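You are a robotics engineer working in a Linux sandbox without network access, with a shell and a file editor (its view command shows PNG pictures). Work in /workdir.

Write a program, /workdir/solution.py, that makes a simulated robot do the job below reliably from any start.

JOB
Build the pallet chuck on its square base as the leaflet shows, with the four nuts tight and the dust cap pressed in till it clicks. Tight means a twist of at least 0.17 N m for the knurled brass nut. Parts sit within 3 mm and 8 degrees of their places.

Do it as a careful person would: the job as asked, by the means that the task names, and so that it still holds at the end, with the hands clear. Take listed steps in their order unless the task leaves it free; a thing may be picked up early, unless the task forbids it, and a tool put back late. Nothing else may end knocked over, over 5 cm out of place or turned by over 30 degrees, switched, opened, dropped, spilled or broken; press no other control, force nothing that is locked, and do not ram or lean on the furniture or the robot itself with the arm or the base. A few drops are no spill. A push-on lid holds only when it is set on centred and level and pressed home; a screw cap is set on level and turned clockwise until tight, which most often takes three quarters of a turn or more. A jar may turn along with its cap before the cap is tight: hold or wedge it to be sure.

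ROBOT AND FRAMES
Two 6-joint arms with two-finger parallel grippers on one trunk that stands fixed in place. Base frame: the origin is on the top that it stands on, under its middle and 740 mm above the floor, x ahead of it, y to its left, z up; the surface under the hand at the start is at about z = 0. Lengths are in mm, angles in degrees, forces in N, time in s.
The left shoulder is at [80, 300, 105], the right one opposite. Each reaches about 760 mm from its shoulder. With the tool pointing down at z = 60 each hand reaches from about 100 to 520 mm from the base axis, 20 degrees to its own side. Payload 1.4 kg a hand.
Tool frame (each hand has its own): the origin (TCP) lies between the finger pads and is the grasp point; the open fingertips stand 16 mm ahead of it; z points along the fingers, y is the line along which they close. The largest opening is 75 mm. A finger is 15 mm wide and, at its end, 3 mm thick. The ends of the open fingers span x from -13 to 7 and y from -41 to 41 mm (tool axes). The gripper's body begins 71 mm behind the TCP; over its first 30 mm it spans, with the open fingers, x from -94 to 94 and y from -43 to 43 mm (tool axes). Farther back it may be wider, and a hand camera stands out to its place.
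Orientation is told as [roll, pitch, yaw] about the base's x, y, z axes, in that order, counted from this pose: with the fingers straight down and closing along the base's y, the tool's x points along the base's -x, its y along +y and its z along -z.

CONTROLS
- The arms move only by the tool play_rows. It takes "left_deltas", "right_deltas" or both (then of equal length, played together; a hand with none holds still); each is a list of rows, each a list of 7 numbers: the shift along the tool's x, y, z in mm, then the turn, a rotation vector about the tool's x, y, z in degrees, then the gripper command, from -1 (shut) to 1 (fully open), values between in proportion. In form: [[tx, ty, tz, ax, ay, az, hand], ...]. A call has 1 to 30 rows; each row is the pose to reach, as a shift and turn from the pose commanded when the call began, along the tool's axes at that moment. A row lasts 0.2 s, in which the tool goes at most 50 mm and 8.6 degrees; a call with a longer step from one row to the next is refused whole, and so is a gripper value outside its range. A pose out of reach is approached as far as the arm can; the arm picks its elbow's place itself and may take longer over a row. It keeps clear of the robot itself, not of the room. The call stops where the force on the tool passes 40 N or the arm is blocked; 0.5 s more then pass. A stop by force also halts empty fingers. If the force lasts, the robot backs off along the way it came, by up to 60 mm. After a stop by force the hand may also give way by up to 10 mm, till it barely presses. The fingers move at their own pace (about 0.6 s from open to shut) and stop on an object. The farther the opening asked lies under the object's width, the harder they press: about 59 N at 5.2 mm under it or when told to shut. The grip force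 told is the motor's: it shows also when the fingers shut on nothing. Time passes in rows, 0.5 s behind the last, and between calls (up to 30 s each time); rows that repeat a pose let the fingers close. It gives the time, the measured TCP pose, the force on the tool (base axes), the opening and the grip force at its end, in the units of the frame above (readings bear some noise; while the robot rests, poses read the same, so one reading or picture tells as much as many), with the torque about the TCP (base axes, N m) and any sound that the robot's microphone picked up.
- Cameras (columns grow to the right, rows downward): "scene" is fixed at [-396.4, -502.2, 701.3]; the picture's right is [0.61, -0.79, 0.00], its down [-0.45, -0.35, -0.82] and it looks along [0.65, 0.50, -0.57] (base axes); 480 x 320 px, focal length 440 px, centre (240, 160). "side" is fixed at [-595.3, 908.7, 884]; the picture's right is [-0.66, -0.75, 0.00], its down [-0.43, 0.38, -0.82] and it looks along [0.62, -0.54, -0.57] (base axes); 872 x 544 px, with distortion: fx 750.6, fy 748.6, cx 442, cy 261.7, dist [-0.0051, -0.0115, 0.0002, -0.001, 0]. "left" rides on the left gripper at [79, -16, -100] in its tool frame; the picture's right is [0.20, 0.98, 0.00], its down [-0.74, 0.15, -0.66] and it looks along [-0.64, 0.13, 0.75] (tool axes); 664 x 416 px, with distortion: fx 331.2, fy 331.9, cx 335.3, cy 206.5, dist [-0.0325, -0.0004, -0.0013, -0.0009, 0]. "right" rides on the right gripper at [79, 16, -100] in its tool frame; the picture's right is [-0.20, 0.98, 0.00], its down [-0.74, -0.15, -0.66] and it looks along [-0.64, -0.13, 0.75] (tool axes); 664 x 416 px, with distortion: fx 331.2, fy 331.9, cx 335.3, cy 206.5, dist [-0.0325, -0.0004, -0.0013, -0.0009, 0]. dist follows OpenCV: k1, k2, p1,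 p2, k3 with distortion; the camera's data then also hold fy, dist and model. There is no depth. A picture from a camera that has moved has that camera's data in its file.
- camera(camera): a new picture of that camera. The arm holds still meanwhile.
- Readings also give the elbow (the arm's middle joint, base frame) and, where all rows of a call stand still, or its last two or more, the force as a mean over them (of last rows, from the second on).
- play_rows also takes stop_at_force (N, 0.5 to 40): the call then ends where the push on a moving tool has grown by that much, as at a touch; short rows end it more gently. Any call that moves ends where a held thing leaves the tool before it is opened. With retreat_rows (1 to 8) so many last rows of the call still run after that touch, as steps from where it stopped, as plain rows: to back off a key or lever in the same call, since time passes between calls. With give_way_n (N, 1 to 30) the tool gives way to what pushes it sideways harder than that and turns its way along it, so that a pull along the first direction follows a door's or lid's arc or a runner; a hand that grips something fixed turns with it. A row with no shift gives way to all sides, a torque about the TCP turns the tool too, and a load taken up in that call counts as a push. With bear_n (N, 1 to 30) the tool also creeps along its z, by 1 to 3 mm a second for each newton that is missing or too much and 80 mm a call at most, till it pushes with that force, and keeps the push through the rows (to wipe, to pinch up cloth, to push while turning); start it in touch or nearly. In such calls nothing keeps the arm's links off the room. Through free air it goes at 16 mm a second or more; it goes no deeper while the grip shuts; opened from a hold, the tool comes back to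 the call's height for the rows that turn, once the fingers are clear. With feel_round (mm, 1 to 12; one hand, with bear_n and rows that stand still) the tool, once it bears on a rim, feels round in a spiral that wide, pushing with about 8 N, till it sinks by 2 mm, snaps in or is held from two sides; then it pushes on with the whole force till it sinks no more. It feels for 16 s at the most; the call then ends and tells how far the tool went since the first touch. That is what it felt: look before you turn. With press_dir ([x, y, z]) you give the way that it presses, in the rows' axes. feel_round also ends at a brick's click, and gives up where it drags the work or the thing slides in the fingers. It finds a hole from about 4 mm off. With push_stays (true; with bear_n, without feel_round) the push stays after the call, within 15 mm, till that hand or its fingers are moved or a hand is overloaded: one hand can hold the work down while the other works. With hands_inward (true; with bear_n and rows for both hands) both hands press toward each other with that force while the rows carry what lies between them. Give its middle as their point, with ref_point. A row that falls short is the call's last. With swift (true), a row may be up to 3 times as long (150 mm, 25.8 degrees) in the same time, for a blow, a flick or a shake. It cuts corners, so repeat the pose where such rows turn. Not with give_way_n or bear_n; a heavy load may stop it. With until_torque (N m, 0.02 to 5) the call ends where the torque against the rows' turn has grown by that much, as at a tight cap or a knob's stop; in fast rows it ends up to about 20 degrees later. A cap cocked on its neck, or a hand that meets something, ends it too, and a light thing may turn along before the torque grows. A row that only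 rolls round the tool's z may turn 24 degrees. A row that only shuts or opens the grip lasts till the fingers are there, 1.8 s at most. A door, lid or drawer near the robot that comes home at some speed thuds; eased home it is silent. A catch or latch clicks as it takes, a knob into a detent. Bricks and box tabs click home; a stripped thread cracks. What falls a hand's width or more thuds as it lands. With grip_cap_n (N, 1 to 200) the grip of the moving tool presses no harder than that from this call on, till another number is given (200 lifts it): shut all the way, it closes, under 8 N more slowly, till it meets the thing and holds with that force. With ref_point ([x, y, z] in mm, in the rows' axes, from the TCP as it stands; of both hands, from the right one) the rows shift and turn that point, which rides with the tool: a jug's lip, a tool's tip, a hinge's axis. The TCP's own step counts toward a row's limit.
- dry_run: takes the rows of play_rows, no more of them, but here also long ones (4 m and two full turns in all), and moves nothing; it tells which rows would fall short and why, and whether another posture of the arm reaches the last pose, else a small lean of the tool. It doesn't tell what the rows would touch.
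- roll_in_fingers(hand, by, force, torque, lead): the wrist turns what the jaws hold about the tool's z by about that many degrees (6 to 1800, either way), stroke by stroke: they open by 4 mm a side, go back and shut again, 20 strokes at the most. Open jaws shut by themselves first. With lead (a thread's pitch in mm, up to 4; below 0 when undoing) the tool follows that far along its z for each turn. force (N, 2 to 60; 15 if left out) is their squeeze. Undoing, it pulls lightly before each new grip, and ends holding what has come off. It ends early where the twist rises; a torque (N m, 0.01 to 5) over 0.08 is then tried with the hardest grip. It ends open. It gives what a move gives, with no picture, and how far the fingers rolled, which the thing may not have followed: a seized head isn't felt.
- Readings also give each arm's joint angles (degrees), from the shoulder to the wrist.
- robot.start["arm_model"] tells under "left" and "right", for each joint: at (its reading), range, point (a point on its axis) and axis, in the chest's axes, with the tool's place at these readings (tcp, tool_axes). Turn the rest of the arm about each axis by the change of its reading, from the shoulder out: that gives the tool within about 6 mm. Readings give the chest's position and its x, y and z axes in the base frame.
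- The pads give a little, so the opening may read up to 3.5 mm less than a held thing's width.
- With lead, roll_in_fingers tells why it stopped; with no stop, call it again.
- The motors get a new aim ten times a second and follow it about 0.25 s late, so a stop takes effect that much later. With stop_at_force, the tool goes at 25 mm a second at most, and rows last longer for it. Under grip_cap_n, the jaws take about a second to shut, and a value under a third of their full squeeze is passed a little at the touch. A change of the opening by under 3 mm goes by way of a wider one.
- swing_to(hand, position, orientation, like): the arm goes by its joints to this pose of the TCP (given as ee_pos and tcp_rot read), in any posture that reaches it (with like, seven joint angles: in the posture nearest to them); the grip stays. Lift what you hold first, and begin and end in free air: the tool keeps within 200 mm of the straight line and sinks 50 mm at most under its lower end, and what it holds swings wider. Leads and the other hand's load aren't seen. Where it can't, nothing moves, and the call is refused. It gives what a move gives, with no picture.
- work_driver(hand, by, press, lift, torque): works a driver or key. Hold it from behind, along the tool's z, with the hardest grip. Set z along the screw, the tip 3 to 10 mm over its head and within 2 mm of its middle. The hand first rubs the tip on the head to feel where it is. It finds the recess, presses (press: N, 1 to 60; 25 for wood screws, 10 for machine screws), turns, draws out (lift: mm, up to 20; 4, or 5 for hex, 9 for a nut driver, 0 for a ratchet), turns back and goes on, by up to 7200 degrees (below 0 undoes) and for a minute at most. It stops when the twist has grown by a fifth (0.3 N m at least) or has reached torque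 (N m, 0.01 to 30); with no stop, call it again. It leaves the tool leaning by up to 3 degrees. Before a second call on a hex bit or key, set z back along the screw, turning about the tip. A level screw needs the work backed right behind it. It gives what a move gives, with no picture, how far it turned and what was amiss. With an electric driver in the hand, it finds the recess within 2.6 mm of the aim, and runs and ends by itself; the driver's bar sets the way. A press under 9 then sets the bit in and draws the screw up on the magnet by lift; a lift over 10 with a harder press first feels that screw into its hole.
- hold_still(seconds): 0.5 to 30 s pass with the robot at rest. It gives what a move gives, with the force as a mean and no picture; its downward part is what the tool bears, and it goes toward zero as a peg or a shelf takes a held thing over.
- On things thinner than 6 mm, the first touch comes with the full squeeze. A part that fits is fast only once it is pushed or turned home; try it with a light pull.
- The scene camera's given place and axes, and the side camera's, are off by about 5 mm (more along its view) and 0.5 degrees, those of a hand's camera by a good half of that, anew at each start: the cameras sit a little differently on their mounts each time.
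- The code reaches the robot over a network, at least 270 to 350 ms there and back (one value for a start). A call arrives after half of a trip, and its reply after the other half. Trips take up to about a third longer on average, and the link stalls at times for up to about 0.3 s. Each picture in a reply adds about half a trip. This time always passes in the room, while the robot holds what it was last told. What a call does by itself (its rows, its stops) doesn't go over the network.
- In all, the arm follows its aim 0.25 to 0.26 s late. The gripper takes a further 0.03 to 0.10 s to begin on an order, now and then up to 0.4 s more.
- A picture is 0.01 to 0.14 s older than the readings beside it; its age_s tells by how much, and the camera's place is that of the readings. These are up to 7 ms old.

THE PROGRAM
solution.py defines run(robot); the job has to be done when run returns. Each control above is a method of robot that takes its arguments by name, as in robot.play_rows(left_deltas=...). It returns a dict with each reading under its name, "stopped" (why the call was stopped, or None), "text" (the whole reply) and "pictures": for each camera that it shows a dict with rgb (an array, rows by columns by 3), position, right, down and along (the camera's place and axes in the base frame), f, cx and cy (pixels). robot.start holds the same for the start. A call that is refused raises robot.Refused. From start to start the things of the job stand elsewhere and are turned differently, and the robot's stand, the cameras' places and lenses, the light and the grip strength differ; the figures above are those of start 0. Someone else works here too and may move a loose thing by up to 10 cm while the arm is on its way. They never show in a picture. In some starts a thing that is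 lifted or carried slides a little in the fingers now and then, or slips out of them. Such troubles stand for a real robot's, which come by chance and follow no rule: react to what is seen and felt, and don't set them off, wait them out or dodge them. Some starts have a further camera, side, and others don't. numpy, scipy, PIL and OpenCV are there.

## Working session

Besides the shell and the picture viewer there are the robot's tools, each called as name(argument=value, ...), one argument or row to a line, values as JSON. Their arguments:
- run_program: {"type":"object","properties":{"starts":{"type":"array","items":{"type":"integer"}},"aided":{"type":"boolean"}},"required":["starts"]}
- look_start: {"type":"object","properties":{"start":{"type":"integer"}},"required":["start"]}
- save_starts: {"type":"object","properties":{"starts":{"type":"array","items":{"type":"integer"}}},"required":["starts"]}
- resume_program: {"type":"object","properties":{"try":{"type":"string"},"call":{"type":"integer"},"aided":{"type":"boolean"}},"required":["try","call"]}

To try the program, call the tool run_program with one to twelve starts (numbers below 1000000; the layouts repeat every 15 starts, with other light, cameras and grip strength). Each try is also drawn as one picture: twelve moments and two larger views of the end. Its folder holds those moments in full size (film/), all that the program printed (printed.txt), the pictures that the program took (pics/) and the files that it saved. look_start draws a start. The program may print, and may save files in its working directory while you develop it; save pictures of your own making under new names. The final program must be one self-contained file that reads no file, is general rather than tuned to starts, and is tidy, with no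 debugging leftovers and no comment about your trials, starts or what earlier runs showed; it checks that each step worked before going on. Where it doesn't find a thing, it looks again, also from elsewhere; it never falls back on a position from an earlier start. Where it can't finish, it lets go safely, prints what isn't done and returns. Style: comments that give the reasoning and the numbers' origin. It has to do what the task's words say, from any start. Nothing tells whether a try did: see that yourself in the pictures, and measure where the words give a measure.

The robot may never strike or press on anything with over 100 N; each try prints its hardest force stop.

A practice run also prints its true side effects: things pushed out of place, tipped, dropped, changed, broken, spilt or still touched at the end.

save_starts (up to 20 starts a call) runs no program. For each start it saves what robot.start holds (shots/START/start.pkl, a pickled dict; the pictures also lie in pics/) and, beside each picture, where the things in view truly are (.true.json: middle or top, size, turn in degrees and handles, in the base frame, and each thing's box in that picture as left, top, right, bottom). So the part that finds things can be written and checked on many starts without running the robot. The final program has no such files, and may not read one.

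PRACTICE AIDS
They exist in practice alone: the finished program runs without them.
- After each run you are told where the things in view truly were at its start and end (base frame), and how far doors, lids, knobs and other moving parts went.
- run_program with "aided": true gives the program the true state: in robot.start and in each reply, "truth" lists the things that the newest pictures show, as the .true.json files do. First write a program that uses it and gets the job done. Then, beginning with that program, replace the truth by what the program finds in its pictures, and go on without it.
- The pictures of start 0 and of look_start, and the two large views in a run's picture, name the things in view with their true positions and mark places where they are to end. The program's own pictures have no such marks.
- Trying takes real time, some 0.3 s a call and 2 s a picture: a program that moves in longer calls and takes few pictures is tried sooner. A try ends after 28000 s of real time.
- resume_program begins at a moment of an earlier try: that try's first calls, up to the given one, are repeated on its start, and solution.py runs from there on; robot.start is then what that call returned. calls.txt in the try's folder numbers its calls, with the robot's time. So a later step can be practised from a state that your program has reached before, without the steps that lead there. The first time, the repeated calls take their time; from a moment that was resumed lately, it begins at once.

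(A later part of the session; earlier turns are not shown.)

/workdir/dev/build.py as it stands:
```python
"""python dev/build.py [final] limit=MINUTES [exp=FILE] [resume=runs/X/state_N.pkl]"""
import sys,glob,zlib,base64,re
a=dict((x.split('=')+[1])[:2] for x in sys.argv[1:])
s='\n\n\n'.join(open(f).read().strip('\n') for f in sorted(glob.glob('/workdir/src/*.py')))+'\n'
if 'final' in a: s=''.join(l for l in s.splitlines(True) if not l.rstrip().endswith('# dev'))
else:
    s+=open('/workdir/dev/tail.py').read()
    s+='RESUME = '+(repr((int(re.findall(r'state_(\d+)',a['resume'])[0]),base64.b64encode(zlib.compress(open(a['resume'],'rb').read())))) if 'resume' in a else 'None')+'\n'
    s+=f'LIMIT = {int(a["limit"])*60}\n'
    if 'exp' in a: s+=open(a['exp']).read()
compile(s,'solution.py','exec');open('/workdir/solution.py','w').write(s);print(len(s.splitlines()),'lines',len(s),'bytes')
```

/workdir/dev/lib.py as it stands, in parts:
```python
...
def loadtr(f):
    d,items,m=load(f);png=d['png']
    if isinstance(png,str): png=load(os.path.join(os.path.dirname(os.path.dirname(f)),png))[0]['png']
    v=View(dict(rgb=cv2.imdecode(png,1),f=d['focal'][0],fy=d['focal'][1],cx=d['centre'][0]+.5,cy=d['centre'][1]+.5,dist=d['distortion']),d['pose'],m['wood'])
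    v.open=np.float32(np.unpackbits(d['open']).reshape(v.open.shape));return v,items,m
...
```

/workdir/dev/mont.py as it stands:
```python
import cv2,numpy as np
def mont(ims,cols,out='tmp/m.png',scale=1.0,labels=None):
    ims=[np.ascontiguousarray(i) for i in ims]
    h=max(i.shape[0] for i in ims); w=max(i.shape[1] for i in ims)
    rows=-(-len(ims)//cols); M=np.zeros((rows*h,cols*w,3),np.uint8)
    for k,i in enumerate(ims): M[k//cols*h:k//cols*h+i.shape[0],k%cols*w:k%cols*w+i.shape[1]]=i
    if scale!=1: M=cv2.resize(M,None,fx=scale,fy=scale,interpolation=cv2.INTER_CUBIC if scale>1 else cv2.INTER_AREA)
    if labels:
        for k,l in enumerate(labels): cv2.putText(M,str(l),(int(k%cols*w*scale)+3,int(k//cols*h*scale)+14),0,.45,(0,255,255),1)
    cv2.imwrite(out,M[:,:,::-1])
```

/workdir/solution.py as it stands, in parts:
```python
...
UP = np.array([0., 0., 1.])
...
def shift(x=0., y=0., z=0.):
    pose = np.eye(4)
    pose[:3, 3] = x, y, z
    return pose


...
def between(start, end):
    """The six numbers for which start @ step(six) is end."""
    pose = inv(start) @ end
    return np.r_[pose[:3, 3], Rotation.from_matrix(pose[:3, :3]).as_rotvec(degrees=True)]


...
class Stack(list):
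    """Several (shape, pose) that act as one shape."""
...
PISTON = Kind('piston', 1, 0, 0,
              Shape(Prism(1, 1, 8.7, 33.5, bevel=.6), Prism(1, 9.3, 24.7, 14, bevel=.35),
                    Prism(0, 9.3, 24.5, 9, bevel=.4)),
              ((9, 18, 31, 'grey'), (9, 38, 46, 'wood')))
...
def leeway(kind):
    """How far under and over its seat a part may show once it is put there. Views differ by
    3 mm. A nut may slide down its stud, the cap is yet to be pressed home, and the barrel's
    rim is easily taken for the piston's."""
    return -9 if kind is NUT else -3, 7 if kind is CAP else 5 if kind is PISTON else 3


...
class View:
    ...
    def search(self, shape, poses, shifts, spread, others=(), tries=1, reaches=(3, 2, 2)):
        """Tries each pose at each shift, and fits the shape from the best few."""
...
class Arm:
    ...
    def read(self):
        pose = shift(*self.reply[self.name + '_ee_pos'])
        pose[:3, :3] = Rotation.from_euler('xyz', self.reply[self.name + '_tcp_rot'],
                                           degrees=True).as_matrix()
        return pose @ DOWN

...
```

```bash
cd /workdir && export OMP_NUM_THREADS=1 OPENBLAS_NUM_THREADS=1 && nproc && cat tmp/hr2.py && cat dev/tail.py && (python dev/build.py limit=200; timeout 200 python dev/mock.py 13 2>&1 | tail -30)
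```

```text
1
exec(open('/workdir/tmp/hr.py').read().split("if __name__")[0])
class S:
    def __init__(s,p): s.p=p;s.fix=np.eye(4)
    def pose(s): return s.fix@s.p
def trace(*a): pass
ims=[];L=[]
for a in sys.argv[1:]:
    r,s,c=a.split(':');t0=time.time();o=[];reg=[]
    def say(*x):
        if 'spot' in x[0]: o.append(x[1:])
        if 'register' in x[0]: reg.append(f'{x[1]:.2f}/{norm(x[3][:3]):.1f}')
    job,views,kind,near,seats,found=case(f'0{r}_start{s}',int(c));job.finds=[]
    for v in views: v.shot=S(v.pose)
    job.circle=lambda *a:iter(views)
    pose=job.hunt(kind,near,seats,.36)
    n=len(seats)*bool(reg)
    same='-' if pose is None and found is None else 'NEW' if found is None else 'LOST' if pose is None else 'same' if norm(found-apply(pose,kind.shape.middle))<kind.shape.height/2+5 else 'OTHER'
    t=[];seen=[]
    for x in sorted(o,key=lambda x:-x[1]):
        if not any(norm(x[2]-y)<6 for y in seen): seen.append(x[2]);t.append(f"{x[0]:.2f}>{x[1]:.2f}{x[2].round().astype(int)}t{x[3]:.0f}{'S' if x[4] else ''}".replace('  ',' '))
    print(a,kind.name[:6],same,f'{time.time()-t0:.0f}s',*reg,'seat',round(max([x[0] for x in o[:n]],default=0),2),'|',*t[:2],flush=True)


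# ---- development hooks
cv2.setNumThreads(1)
import pickle, os, time, traceback, io, sys
np.set_printoptions(suppress=True, precision=1, linewidth=200, legacy='1.25')
_T0 = time.time(); _N = [0, 0]; _LOG = open('log.txt', 'w'); _R = []
def say(*a):
    print(f'{_N[0]}', *[f'{x:.2f}' if isinstance(x, (float, np.floating)) else ' '.join(str(x).split()) if isinstance(x, np.ndarray) else x for x in a], file=_LOG, flush=True)
def state(arm):
    lag = (arm.linkage.forward(arm.q) - arm.linkage.forward(arm.aim))[:3, 3]
    return ' '.join(f'lag{lag} F{np.array(arm.reply[arm.name + "_wrist_force"]).round()} w{arm.opening}'.split())
def offset(job, arm, seat):
    return (DOWN[:3, :3] @ arm.tool[:3, :3].T @ ((arm.tool @ arm.held.pose - job.base.pose @ shift(z=job.height(arm) - seat[2, 3]) @ seat)[:3, 3]))[:2]
def trace(tag, v, items, fit=None, *more):
    say(tag, *((fit.score, fit.shown) if fit else ()), *more)
    _N[1] += 1
    os.makedirs('tr', exist_ok=True)
    v2 = dict(pose=v.pose, focal=v.focal, centre=v.centre, distortion=v.distortion, open=np.packbits(v.open > .5), png=cv2.imencode('.png', v.rgb)[1] if getattr(v, 'saved', None) is None else v.saved)
    name = f'tr/{_N[0]:04d}_{_N[1]:04d}_{tag}.pkl'
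    if getattr(v, 'saved', None) is None: v.saved = name
    arm = v.shot.arm
    _dump((v2, items, dict(arm=arm.name, tool=arm.tool, opening=arm.opening, wood=arm.window.wood)), name)
class _P(pickle.Pickler):
    def persistent_id(self, o):
        if isinstance(o, _Proxy): return 'robot'
        if isinstance(o, type) and globals().get(o.__name__) is o and o.__module__ == __name__: return 'c' + o.__name__
        for i, k in enumerate(KINDS):
            if o is k: return f'k{i}'
            if o is k.shape: return f's{i}'
class _U(pickle.Unpickler):
    def persistent_load(self, p):
        return _R[0] if p == 'robot' else globals()[p[1:]] if p[0] == 'c' else KINDS[int(p[1:])] if p[0] == 'k' else KINDS[int(p[1:])].shape
def _dump(o, name):
    with open(name, 'wb') as f: _P(f).dump(o)
def checkpoint(job):
    if job.clutter is None: return
    for a in job.arms:
        for k in ('rgb', 'light', 'grain', 'colours'): a.window.__dict__.pop(k, None)
    c = job.clutter; job.clutter = np.uint8((c <= 0).sum(2))
    try: _dump(job, f'state_{_N[0]}.pkl')
    except Exception as e: say('NO CHECKPOINT', e)
    job.clutter = c
    say('CHECKPOINT real', round(time.time() - _T0), 'sim', round(_R[0].time), 'cpu', round(time.process_time()), 'MB', __import__('resource').getrusage(0).ru_maxrss // 1024)
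class _Abort(BaseException): pass
class _Proxy:
    def __init__(self, r): self.r = r; self.start = r.start; self.Refused = r.Refused; self.time = 0; self.txt = open('texts.txt', 'w')
    def __getattr__(self, k):
        def call(**kw):
            if time.time() - _T0 > LIMIT: raise _Abort('GUARD: real time is up')
            try: rep = getattr(self.r, k)(**kw)
            except self.Refused as e:
                say('REFUSED', k, e); raise
            _N[0] += 1; self.time = rep.get('time', self.time)
            extra = [l for l in rep['text'].split('\n') if not l.startswith(('left_', 'right_', 'chest', 'time'))]
            print(_N[0], k, {a: b for a, b in kw.items() if 'deltas' not in a}, extra, file=self.txt, flush=True)
            if rep.get('stopped') or 'sound' in rep['text'] or (k != 'dry_run' and any('joints allow' not in l and l != 'taken' for l in extra)): say('  !!', k, extra)
            return rep
        return call
_run = run
def run(robot):
    say('ENV', {k: v for k, v in os.environ.items() if 'THREADS' in k}, cv2.getNumThreads())
    robot = _Proxy(robot); _R.append(robot)
    try:
        if RESUME and robot.start.get('time', 0) > 0:
            job = _U(io.BytesIO(__import__('zlib').decompress(__import__('base64').b64decode(RESUME[1])))).load(); _N[0] = RESUME[0]
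            job.clutter = job.distances(6. * job.clutter, 6 * np.arange(50)); job.__dict__.setdefault('trail', [])
            (globals().get('experiment') or Job.build)(job)
        elif 'experiment' in globals():
            experiment(Job(robot))
        else: _run(robot)
    except (Exception, _Abort):
        say(traceback.format_exc()); print(traceback.format_exc()[-300:])
    say('END real', round(time.time() - _T0), 'sim', round(robot.time))
2199 lines 114004 bytes
13 [334.  12.] [] 490 calls 975 s; cpu 29 seal:l7 ring:l1 ring:l1 ring:r1 ring:r2 ring:l3 ring:l3/8 rrel:l2/8 ston:l15 cage:l6/8 over:r2/8 nut:r1 nut:l1 nut:r2/8 nut:l3/8 Sl21 Sr17 Sl19 Sr20 Sl21 Sr17 Sl19 Sr20 Sl21 lock:r3/8 lock:r7/24 lock:r7/16 lock:r13/38  cap:r2/8 
```

```bash
cd /workdir && export OMP_NUM_THREADS=1 OPENBLAS_NUM_THREADS=1 && timeout 200 python tmp/hr2.py 25:91:183 25:100:987 25:98:494 25:97:285 23:83:515 22:65:128 22:64:228 2>&1 | tail -20; cat tmp/dn.py
```

```text
25:91:183 spring same 7s 0.83/1.1 0.82/0.9 0.81/0.7 seat -0.0 | 0.65>0.65[467 122  7]t91 0.15>-0.05[394 110 72]t90
25:100:987 key bl same 8s seat 0 | 0.62>0.62[ 258 -183  13]t0 0.50>0.30[ 369 -211  18]t90
25:98:494 nut same 2s 0.74/1.1 0.67/0.4 0.70/1.1 seat -0.0 | 0.79>0.71[363 45 92]t1 -0.00>-1.00[427 12 83]t0
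25:97:285 spring same 6s 0.80/0.6 0.80/0.8 0.79/1.3 seat 0.15 | 0.73>0.65[ 432 -233  38]t92 0.43>0.13[ 428 -236  46]t85
23:83:515 nut same 7s 0.72/2.1 0.69/0.6 0.67/1.1 seat -0.0 | 0.57>0.57[158 80 12]t90 0.26>0.18[354 68 92]t90
22:65:128 barrel same 26s 0.52/0.3 0.58/0.3 0.62/0.5 seat 0.02 | 0.90>0.70[349 176 45]t8 0.17>0.17[265 68 37]t24
22:64:228 dust c - 25s 0.78/1.1 0.75/0.7 0.74/0.8 seat 0.0 | 0.38>-0.02[ 535 -199  42]t133 0.48>-0.02[ 455 -214  31]t145
import glob,collections,numpy as np,sys,re
D=collections.defaultdict(list)
for f in [f for r in sys.argv[1:] for f in sorted(glob.glob(f'runs/{r}_*/log.txt'))]:
    kind=None;last=None
    for l in open(f,errors='ignore'):
        w=l.split()
        if len(w)<3: continue
        if w[1]=='PLAN': kind=w[2]
        if w[1] in('down','rub'): last=float(w[2])
        if w[1]=='done':
            v=[float(x) for x in re.findall(r'\[(.*)\]',l)[0].split()]
            D[kind].append((v[2],float(w[2]),float(w[3]),last,np.hypot(v[3],v[4]),f.split('start')[1].split('/')[0]+':'+w[0]))
for k,v in D.items():
    v=sorted(v);print(k,len(v),'z',np.percentile([x[0] for x in v],[0,5,25,50,75,95,100]).round(1),'score',np.percentile([x[1] for x in v],[0,5,25,50,75,100]).round(2),'shown',min(x[2] for x in v),'tilt',max(x[4] for x in v).round(1))
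    print('   hi',[(x[0],x[1],x[3],x[5]) for x in v[-5:]]);print('   lo',[(x[0],x[1],x[3],x[5]) for x in v[:3]]);print('   weak',[(x[0],x[1],x[3],x[5]) for x in sorted(v,key=lambda x:x[1])[:5]])
```

```bash
cd /workdir && export OMP_NUM_THREADS=1 OPENBLAS_NUM_THREADS=1 && grep -nE "TROUBLE|FOUND|hunt|DROP|drop|END|PLAN dust" runs/022_start64/log.txt | cut -c1-170 | head -30; sed -n 1,40p tmp/hr.py | cut -c1-220; cat dev/lib.py | head -40 | cut -c1-200
```

```text
30:129 DROPPED at row 5 of 21 [369.6 390.8 135.6]
31:129 AS PLANNED the left arm stopped: TEST DROP
34:141 hunt
35:141 hunt
36:141 hunt
37:141 FOUND piston [274. 493.6 -1.9] 1.70
56:175 DROPPED at row 3 of 7 [423.6 -62.8 132.5]
57:175 AS PLANNED the right arm stopped: TEST DROP
62:187 hunt
63:187 hunt
64:187 hunt
65:187 FOUND cover [ 403.7 -133.6 0.2] 0.14
79:206 PLAN dust cap 3.39 3.39 True right [ 418. -412.8] 16.00 22
84:216 DROPPED at row 7 of 15 [400.4 -55.9 116.6]
85:216 AS PLANNED the right arm stopped: TEST DROP
96:228 hunt
97:228 hunt
98:228 hunt
99:234 hunt
100:234 hunt
101:234 hunt
102:234 TROUBLE not found [-14.7 36.5 -41.1 -5. 2.4 -68.4]
104:237 END real 906 sim 506
exec(open('/workdir/dev/lib.py').read())
cv2.setNumThreads(1)
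def case(run,call):
    d=f'/workdir/runs/{run}';n=max(n for n in [int(re.findall(r'state_(\d+)',f)[0]) for f in glob.glob(d+'/state*')] if n<call)
    job=loadjob(f'{d}/state_{n}.pkl');kind=None;found=None
    for l in open(d+'/log.txt',errors='ignore'):
        w=l.split()
        if len(w)<3 or not w[0].isdigit(): continue
        if w[1]=='FOUND' and int(w[0])==call: found=np.array([float(x) for x in re.findall(r'\[(.*)\]',l)[0].split()])
        if int(w[0])>=call: continue
        if w[1]=='PLAN':
            kind=[k for k in KINDS if k.name.startswith(w[2])][0]
            if int(w[0])>=n:
                p=[float(x) for x in re.findall(r'\[(.*?)\]',l)[0].split()]
                job.loose=[t for t in job.loose if not(t.kind is kind and norm(t.pose[:2,3]-p[:2])<8)]
    if kind.count==1: job.loose=[t for t in job.loose if t.kind is not kind]
    views=[]
    for f in sorted(glob.glob(f'{d}/tr/{call:04d}*hunt*')):
        v=loadtr(f)[0];v.shot=type('S',(),dict(pose=staticmethod(lambda p=v.pose:p)));views.append(v)
    # where the views were aimed
    P=square(400,10).reshape(-1,3)+np.mean([v.pose[:3,3] for v in views],0)*[1,1,0]
    sc=sum(cv2.blur(sample(v.open,v.project(P.reshape(81,81,3))),(13,13)).ravel()-norm(P-v.pose[:3,3],axis=1)/600 for v in views)
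    st=[s for s in STEPS if s.kind is kind][0]
    return job,views,kind,P[sc.argmax()],job.free_seats(st),found
if __name__=='__main__':
  for a in sys.argv[1:]:
    r,s,c=a.split(':');t0=time.time()
    job,views,kind,near,seats,found=case(f'0{r}_start{s}',int(c));views=job.masked(kind,views);others=job.solids()
    spots=[apply(job.base.pose@seat,kind.shape.middle) for seat in seats if job.base.gap(shift(*near))<150]
    spots+=islice(job.suspects(kind,views,near,150,range(6,95,8)),8);panel=Panel(v.tinted(kind) for v in views);o=[];R=[]
    for spot in spots: R.append((*panel.locate(kind,spot,others),spot,''))
    R=[(*x,panel.colouring(kind,x[1],others)) for x in R];t1=time.time()
    for x in sorted([x for x in R if job.base.gap(x[1])<100],key=lambda x:-x[0]*min(1,2*x[4]))[:1]:
        sc,pose=panel.locate(kind,apply(x[1],kind.shape.middle)+4*UP,others,True);R.append((sc,pose,x[2],'L',panel.colouring(kind,pose,others)))
    seen=[]
    for sc,pose,spot,tag,fill in sorted(R,key=lambda x:-x[0]):
        m=apply(pose,kind.shape.middle);low=kind.shape.lowest(pose)
        if sc<.3 or any(norm(m-x)<3 for x in seen) and not tag: continue
        seen.append(m);sup=Stack(others).distance(np.array([[*m[:2],low]]))[0]
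        o.append(f"   {'*' if found is not None and norm(found-m)<17 else ' '}{tag or ' '} s{sc:.2f} f{fill:.2f} d{job.doubt(kind,pose):.2f} low{low:.0f} sup{sup:.0f} bare{job.bareness(m[None])[0]:.0f} t{tilt_of(pose):.0
import pickle,glob,sys,time,os
sys.path.insert(0,'/workdir/dev')
from mont import mont
for _f in sorted(glob.glob('/workdir/src/*.py')): exec(compile(open(_f).read(),_f,'exec'))
np.set_printoptions(suppress=True,precision=2,linewidth=200,legacy='1.25')
def readpose(r,h):
    T=shift(*r[h+'_ee_pos']);T[:3,:3]=Rotation.from_euler('xyz',r[h+'_tcp_rot'],degrees=True).as_matrix();return T@DOWN
def campose(p):
    T=shift(*p['position']);T[:3,:3]=Rotation.from_matrix(np.array([p['right'],p['down'],p['along']]).T).as_matrix();return T
def draw(v,items,scale=2,crop=None,mask=False,flip=True):
    im=v.rgb.copy()
    if mask: im[v.open<.5]=im[v.open<.5]//2+np.uint8([0,0,90])
    im=cv2.resize(im,None,fx=scale,fy=scale,interpolation=cv2.INTER_CUBIC);U=[]
    for k,(sh,T) in enumerate(items):
        rows=v.edges(sh,T)[0];uv=(v.project(apply(T,rows[:,:3]))+.5)*scale-.5
        for u in uv: cv2.circle(im,(int(round(u[0])),int(round(u[1]))),1 if scale>2 else 0,[(0,255,0),(255,0,255),(0,255,255)][k%3],-1)
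    if crop:
        sh,T=items[0];c=(v.project(apply(T,[0,0,sh.height/2]))*scale).astype(int)
        x=np.clip(c[0]-crop//2,0,im.shape[1]-crop);y=np.clip(c[1]-crop//2,0,im.shape[0]-crop);im=im[y:y+crop,x:x+crop]
    return im[::-1,::-1]
def truthposes(st,log=()):
    out=[]
    for t in st['truth']+[t for l in log for t in l['c'].get('truth',[])]:
        k=[k for k in KINDS if k.name in t['name']]
        if not k: continue
        k=k[0];T=shift(*t['centre'][:2],k.rests)@turn(z=t['yaw'])@shift(0,6.5*(k is BASE))
        if not any(k is k2 and norm(T[:2,3]-T2[:2,3])<5 for k2,T2 in out): out.append((k,T))
    return out
class _U(pickle.Unpickler):
    def persistent_load(self, p):
        return None if p == 'robot' else globals()[p[1:]] if p[0] == 'c' else KINDS[int(p[1:])] if p[0] == 'k' else KINDS[int(p[1:])].shape
def load(f): return _U(open(f,'rb')).load()
def loadjob(f):
    job=load(f);job.__dict__.setdefault('finds',[]);[a.__dict__.setdefault('caution',0) for a in job.arms];job.clutter=job.distances(6.*job.clutter,6*np.arange(50));job.__dict__.setdefault('trail',[])
def loadtr(f):
    d,items,m=load(f);png=d['png']
    if isinstance(png,str): png=load(os.path.join(os.path.dirname(os.path.dirname(f)),png))[0]['png']
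    v=View(dict(rgb=cv2.imdecode(png,1),f=d['focal'][0],fy=d['focal'][1],cx=d['centre'][0]+.5,cy=d['centre'][1]+.5,dist=d['distortion']),d['pose'],m['wood'])
    v.open=np.float32(np.unpackbits(d['open']).reshape(v.open.shape));return v,items,m
def say(*a): print(*a)
```

```bash
cd /workdir && export OMP_NUM_THREADS=1 OPENBLAS_NUM_THREADS=1 && python tmp/v1.py "s=1 n=3" "022_start64,0228*hunt" 2>&1 | tail -3; cat tmp/v1.py | cut -c1-200; grep -i "cap" runs/022_start64/*.txt | grep -v grip_cap | head -5 | cut -c1-250
```

```text
3
import subprocess,cv2,numpy as np,sys
rows=[]
for a in sys.argv[2:]:
    run,*p=a.split(',')
    subprocess.run(['python','dev/show.py',run,*p,*sys.argv[1].split()]);rows.append(cv2.imread('tmp/m.png'))
w=max(r.shape[1] for r in rows);cv2.imwrite('tmp/m.png',np.vstack([np.pad(r,((0,0),(0,w-r.shape[1]),(0,0))) for r in rows]))
runs/022_start64/log.txt:206 PLAN dust cap 3.39 3.39 True right [ 418. -412.8] 16.00 22
runs/022_start64/log.txt:234 GAVE UP dust cap not found
runs/022_start64/printed.txt:GAVE UP dust cap not found
```

View /workdir/tmp/m.png

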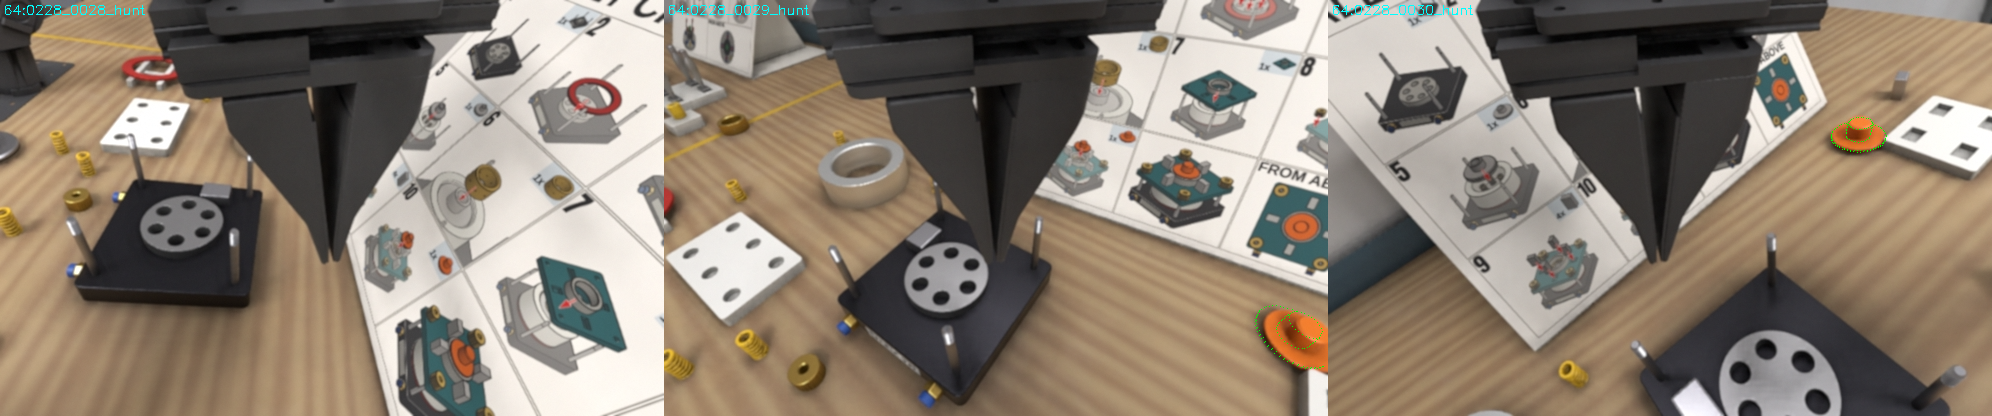

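```bash
cd /workdir && export OMP_NUM_THREADS=1 OPENBLAS_NUM_THREADS=1 && cat > tmp/fp.py <<'EOF'
exec(open('/workdir/dev/lib.py').read())
cv2.setNumThreads(1)
import re
for d in sorted(glob.glob('/workdir/runs/02[35]_start*')):
    kind=None;o=[]
    for l in open(d+'/log.txt',errors='ignore'):
        w=l.split()
        if len(w)<3: continue
        if w[1]=='PLAN': kind=w[2]
        if w[1]=='done' and kind in('barrel','piston') and float(w[2])>.45:
            c=int(w[0]);v,items,m=loadtr(glob.glob(f'{d}/tr/{c:04d}*done*')[0])
            vb,ib,_=loadtr(sorted(glob.glob(f'{d}/tr/{c:04d}*base*'))[-1])
            built,bp=ib[0];seat=shift(z=47.3)
            others=[(Stack([s for s in built if s[0] is not PISTON.shape]),bp)]
            fit=v.search(PISTON.shape,[bp@seat],np.outer(range(*leeway(PISTON))[2:],UP),(.4,.4,1.5,2,2,2),others)
            o.append(f'{kind[0]} {fit.score:.2f} z{between(bp@seat,fit.pose)[2]:.1f}')
    print(d[-3:],*o,end=' | ')
EOF
timeout 100 python tmp/fp.py; python dev/build.py final; python -m pyflakes solution.py 2>&1 | head; awk 'length>100' solution.py | head; grep -nE "say\(|trace\(|checkpoint|# dev" solution.py
```

```text
t75 b 0.25 z4.2 p 0.70 z0.3 | t76 b 0.17 z-1.1 p 0.73 z0.9 | t77 b 0.22 z3.8 p 0.67 z0.7 | t78 b 0.31 z3.6 p 0.70 z-1.8 | t79 b 0.24 z4.4 p 0.74 z1.2 | t80 b 0.16 z-1.4 p 0.69 z0.7 | t81 b 0.17 z4.2 p 0.69 z0.5 | t82 b 0.28 z-2.0 p 0.62 z3.1 | t83 b 0.22 z3.6 p 0.61 z0.1 | t87 b 0.24 z-1.4 p 0.62 z0.5 | t88 b 0.25 z3.9 p 0.73 z-0.9 | t89 b 0.25 z4.0 p 0.68 z0.3 | 100 b 0.24 z4.1 p 0.63 z-0.1 | 101 b 0.22 z3.5 p 0.68 z2.6 | t90 b 0.20 z3.9 p 0.65 z-0.2 | t91 b 0.18 z4.2 p 0.66 z0.6 | t92 | t93 b 0.19 z4.5 p 0.60 z0.2 | t94 b 0.22 z4.0 p 0.61 z3.9 | t95 | t96 b 0.19 z3.8 p 0.61 z0.6 | t97 b 0.21 z4.1 p 0.64 z-0.0 |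 t98 b 0.28 z-0.9 p 0.65 z0.3 | t99 b 0.21 z3.9 p 0.75 z0.3 | 2096 lines 106856 bytes
python3.13: No module named pyflakes
454:    def trace(self, rows, pose):
461:        u, v = self.trace(rows, pose)[1].T
471:        pixels, along = self.trace(rows, pose)
```

```bash
cd /workdir && python - <<'EOF'
import ast,collections,re
s=open('solution.py').read();t=ast.parse(s)
loads=collections.Counter();defs={}
for n in ast.walk(t):
    if isinstance(n,ast.Name) and isinstance(n.ctx,ast.Load): loads[n.id]+=1
    if isinstance(n,ast.Attribute) and isinstance(n.ctx,ast.Load): loads[n.attr]+=1
    if isinstance(n,(ast.FunctionDef,ast.ClassDef)): defs[n.name]=n.lineno
    if isinstance(n,ast.Name) and isinstance(n.ctx,ast.Store): defs.setdefault(n.id,n.lineno)
    if isinstance(n,ast.Attribute) and isinstance(n.ctx,ast.Store): defs.setdefault(n.attr,n.lineno)
    if isinstance(n,ast.alias): defs[(n.asname or n.name)]=0
print('unused',[(k,v) for k,v in defs.items() if not loads[k]])
import builtins
args={a.arg for n in ast.walk(t) if isinstance(n,ast.arguments) for a in n.args+n.kwonlyargs+[x for x in(n.vararg,n.kwarg) if x]}
print('undefined',{n.id for n in ast.walk(t) if isinstance(n,ast.Name) and n.id not in defs and n.id not in args and not hasattr(builtins,n.id)})
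for f in ast.walk(t):
    if isinstance(f,ast.FunctionDef):
        L={n.id for n in ast.walk(f) if isinstance(n,ast.Name) and isinstance(n.ctx,ast.Load)}
        u=[n.id for n in ast.walk(f) if isinstance(n,ast.Name) and isinstance(n.ctx,ast.Store) and n.id not in L and n.id!='_']+[a.arg for a in f.args.args if a.arg not in L and a.arg!='self']
        if u: print(f.name,u)
print([l for l in s.splitlines() if re.search(r'\b(trial|start \d|runs? \d|earlier|debug|TODO)',l,re.I)])
EOF
cp -r src src_026; cp solution.py final_026.py
```

```text
unused [('run', 2088), ('_', 406)]
undefined {'refusal', 'trouble'}
suspects ['own', 'own']
[]
```

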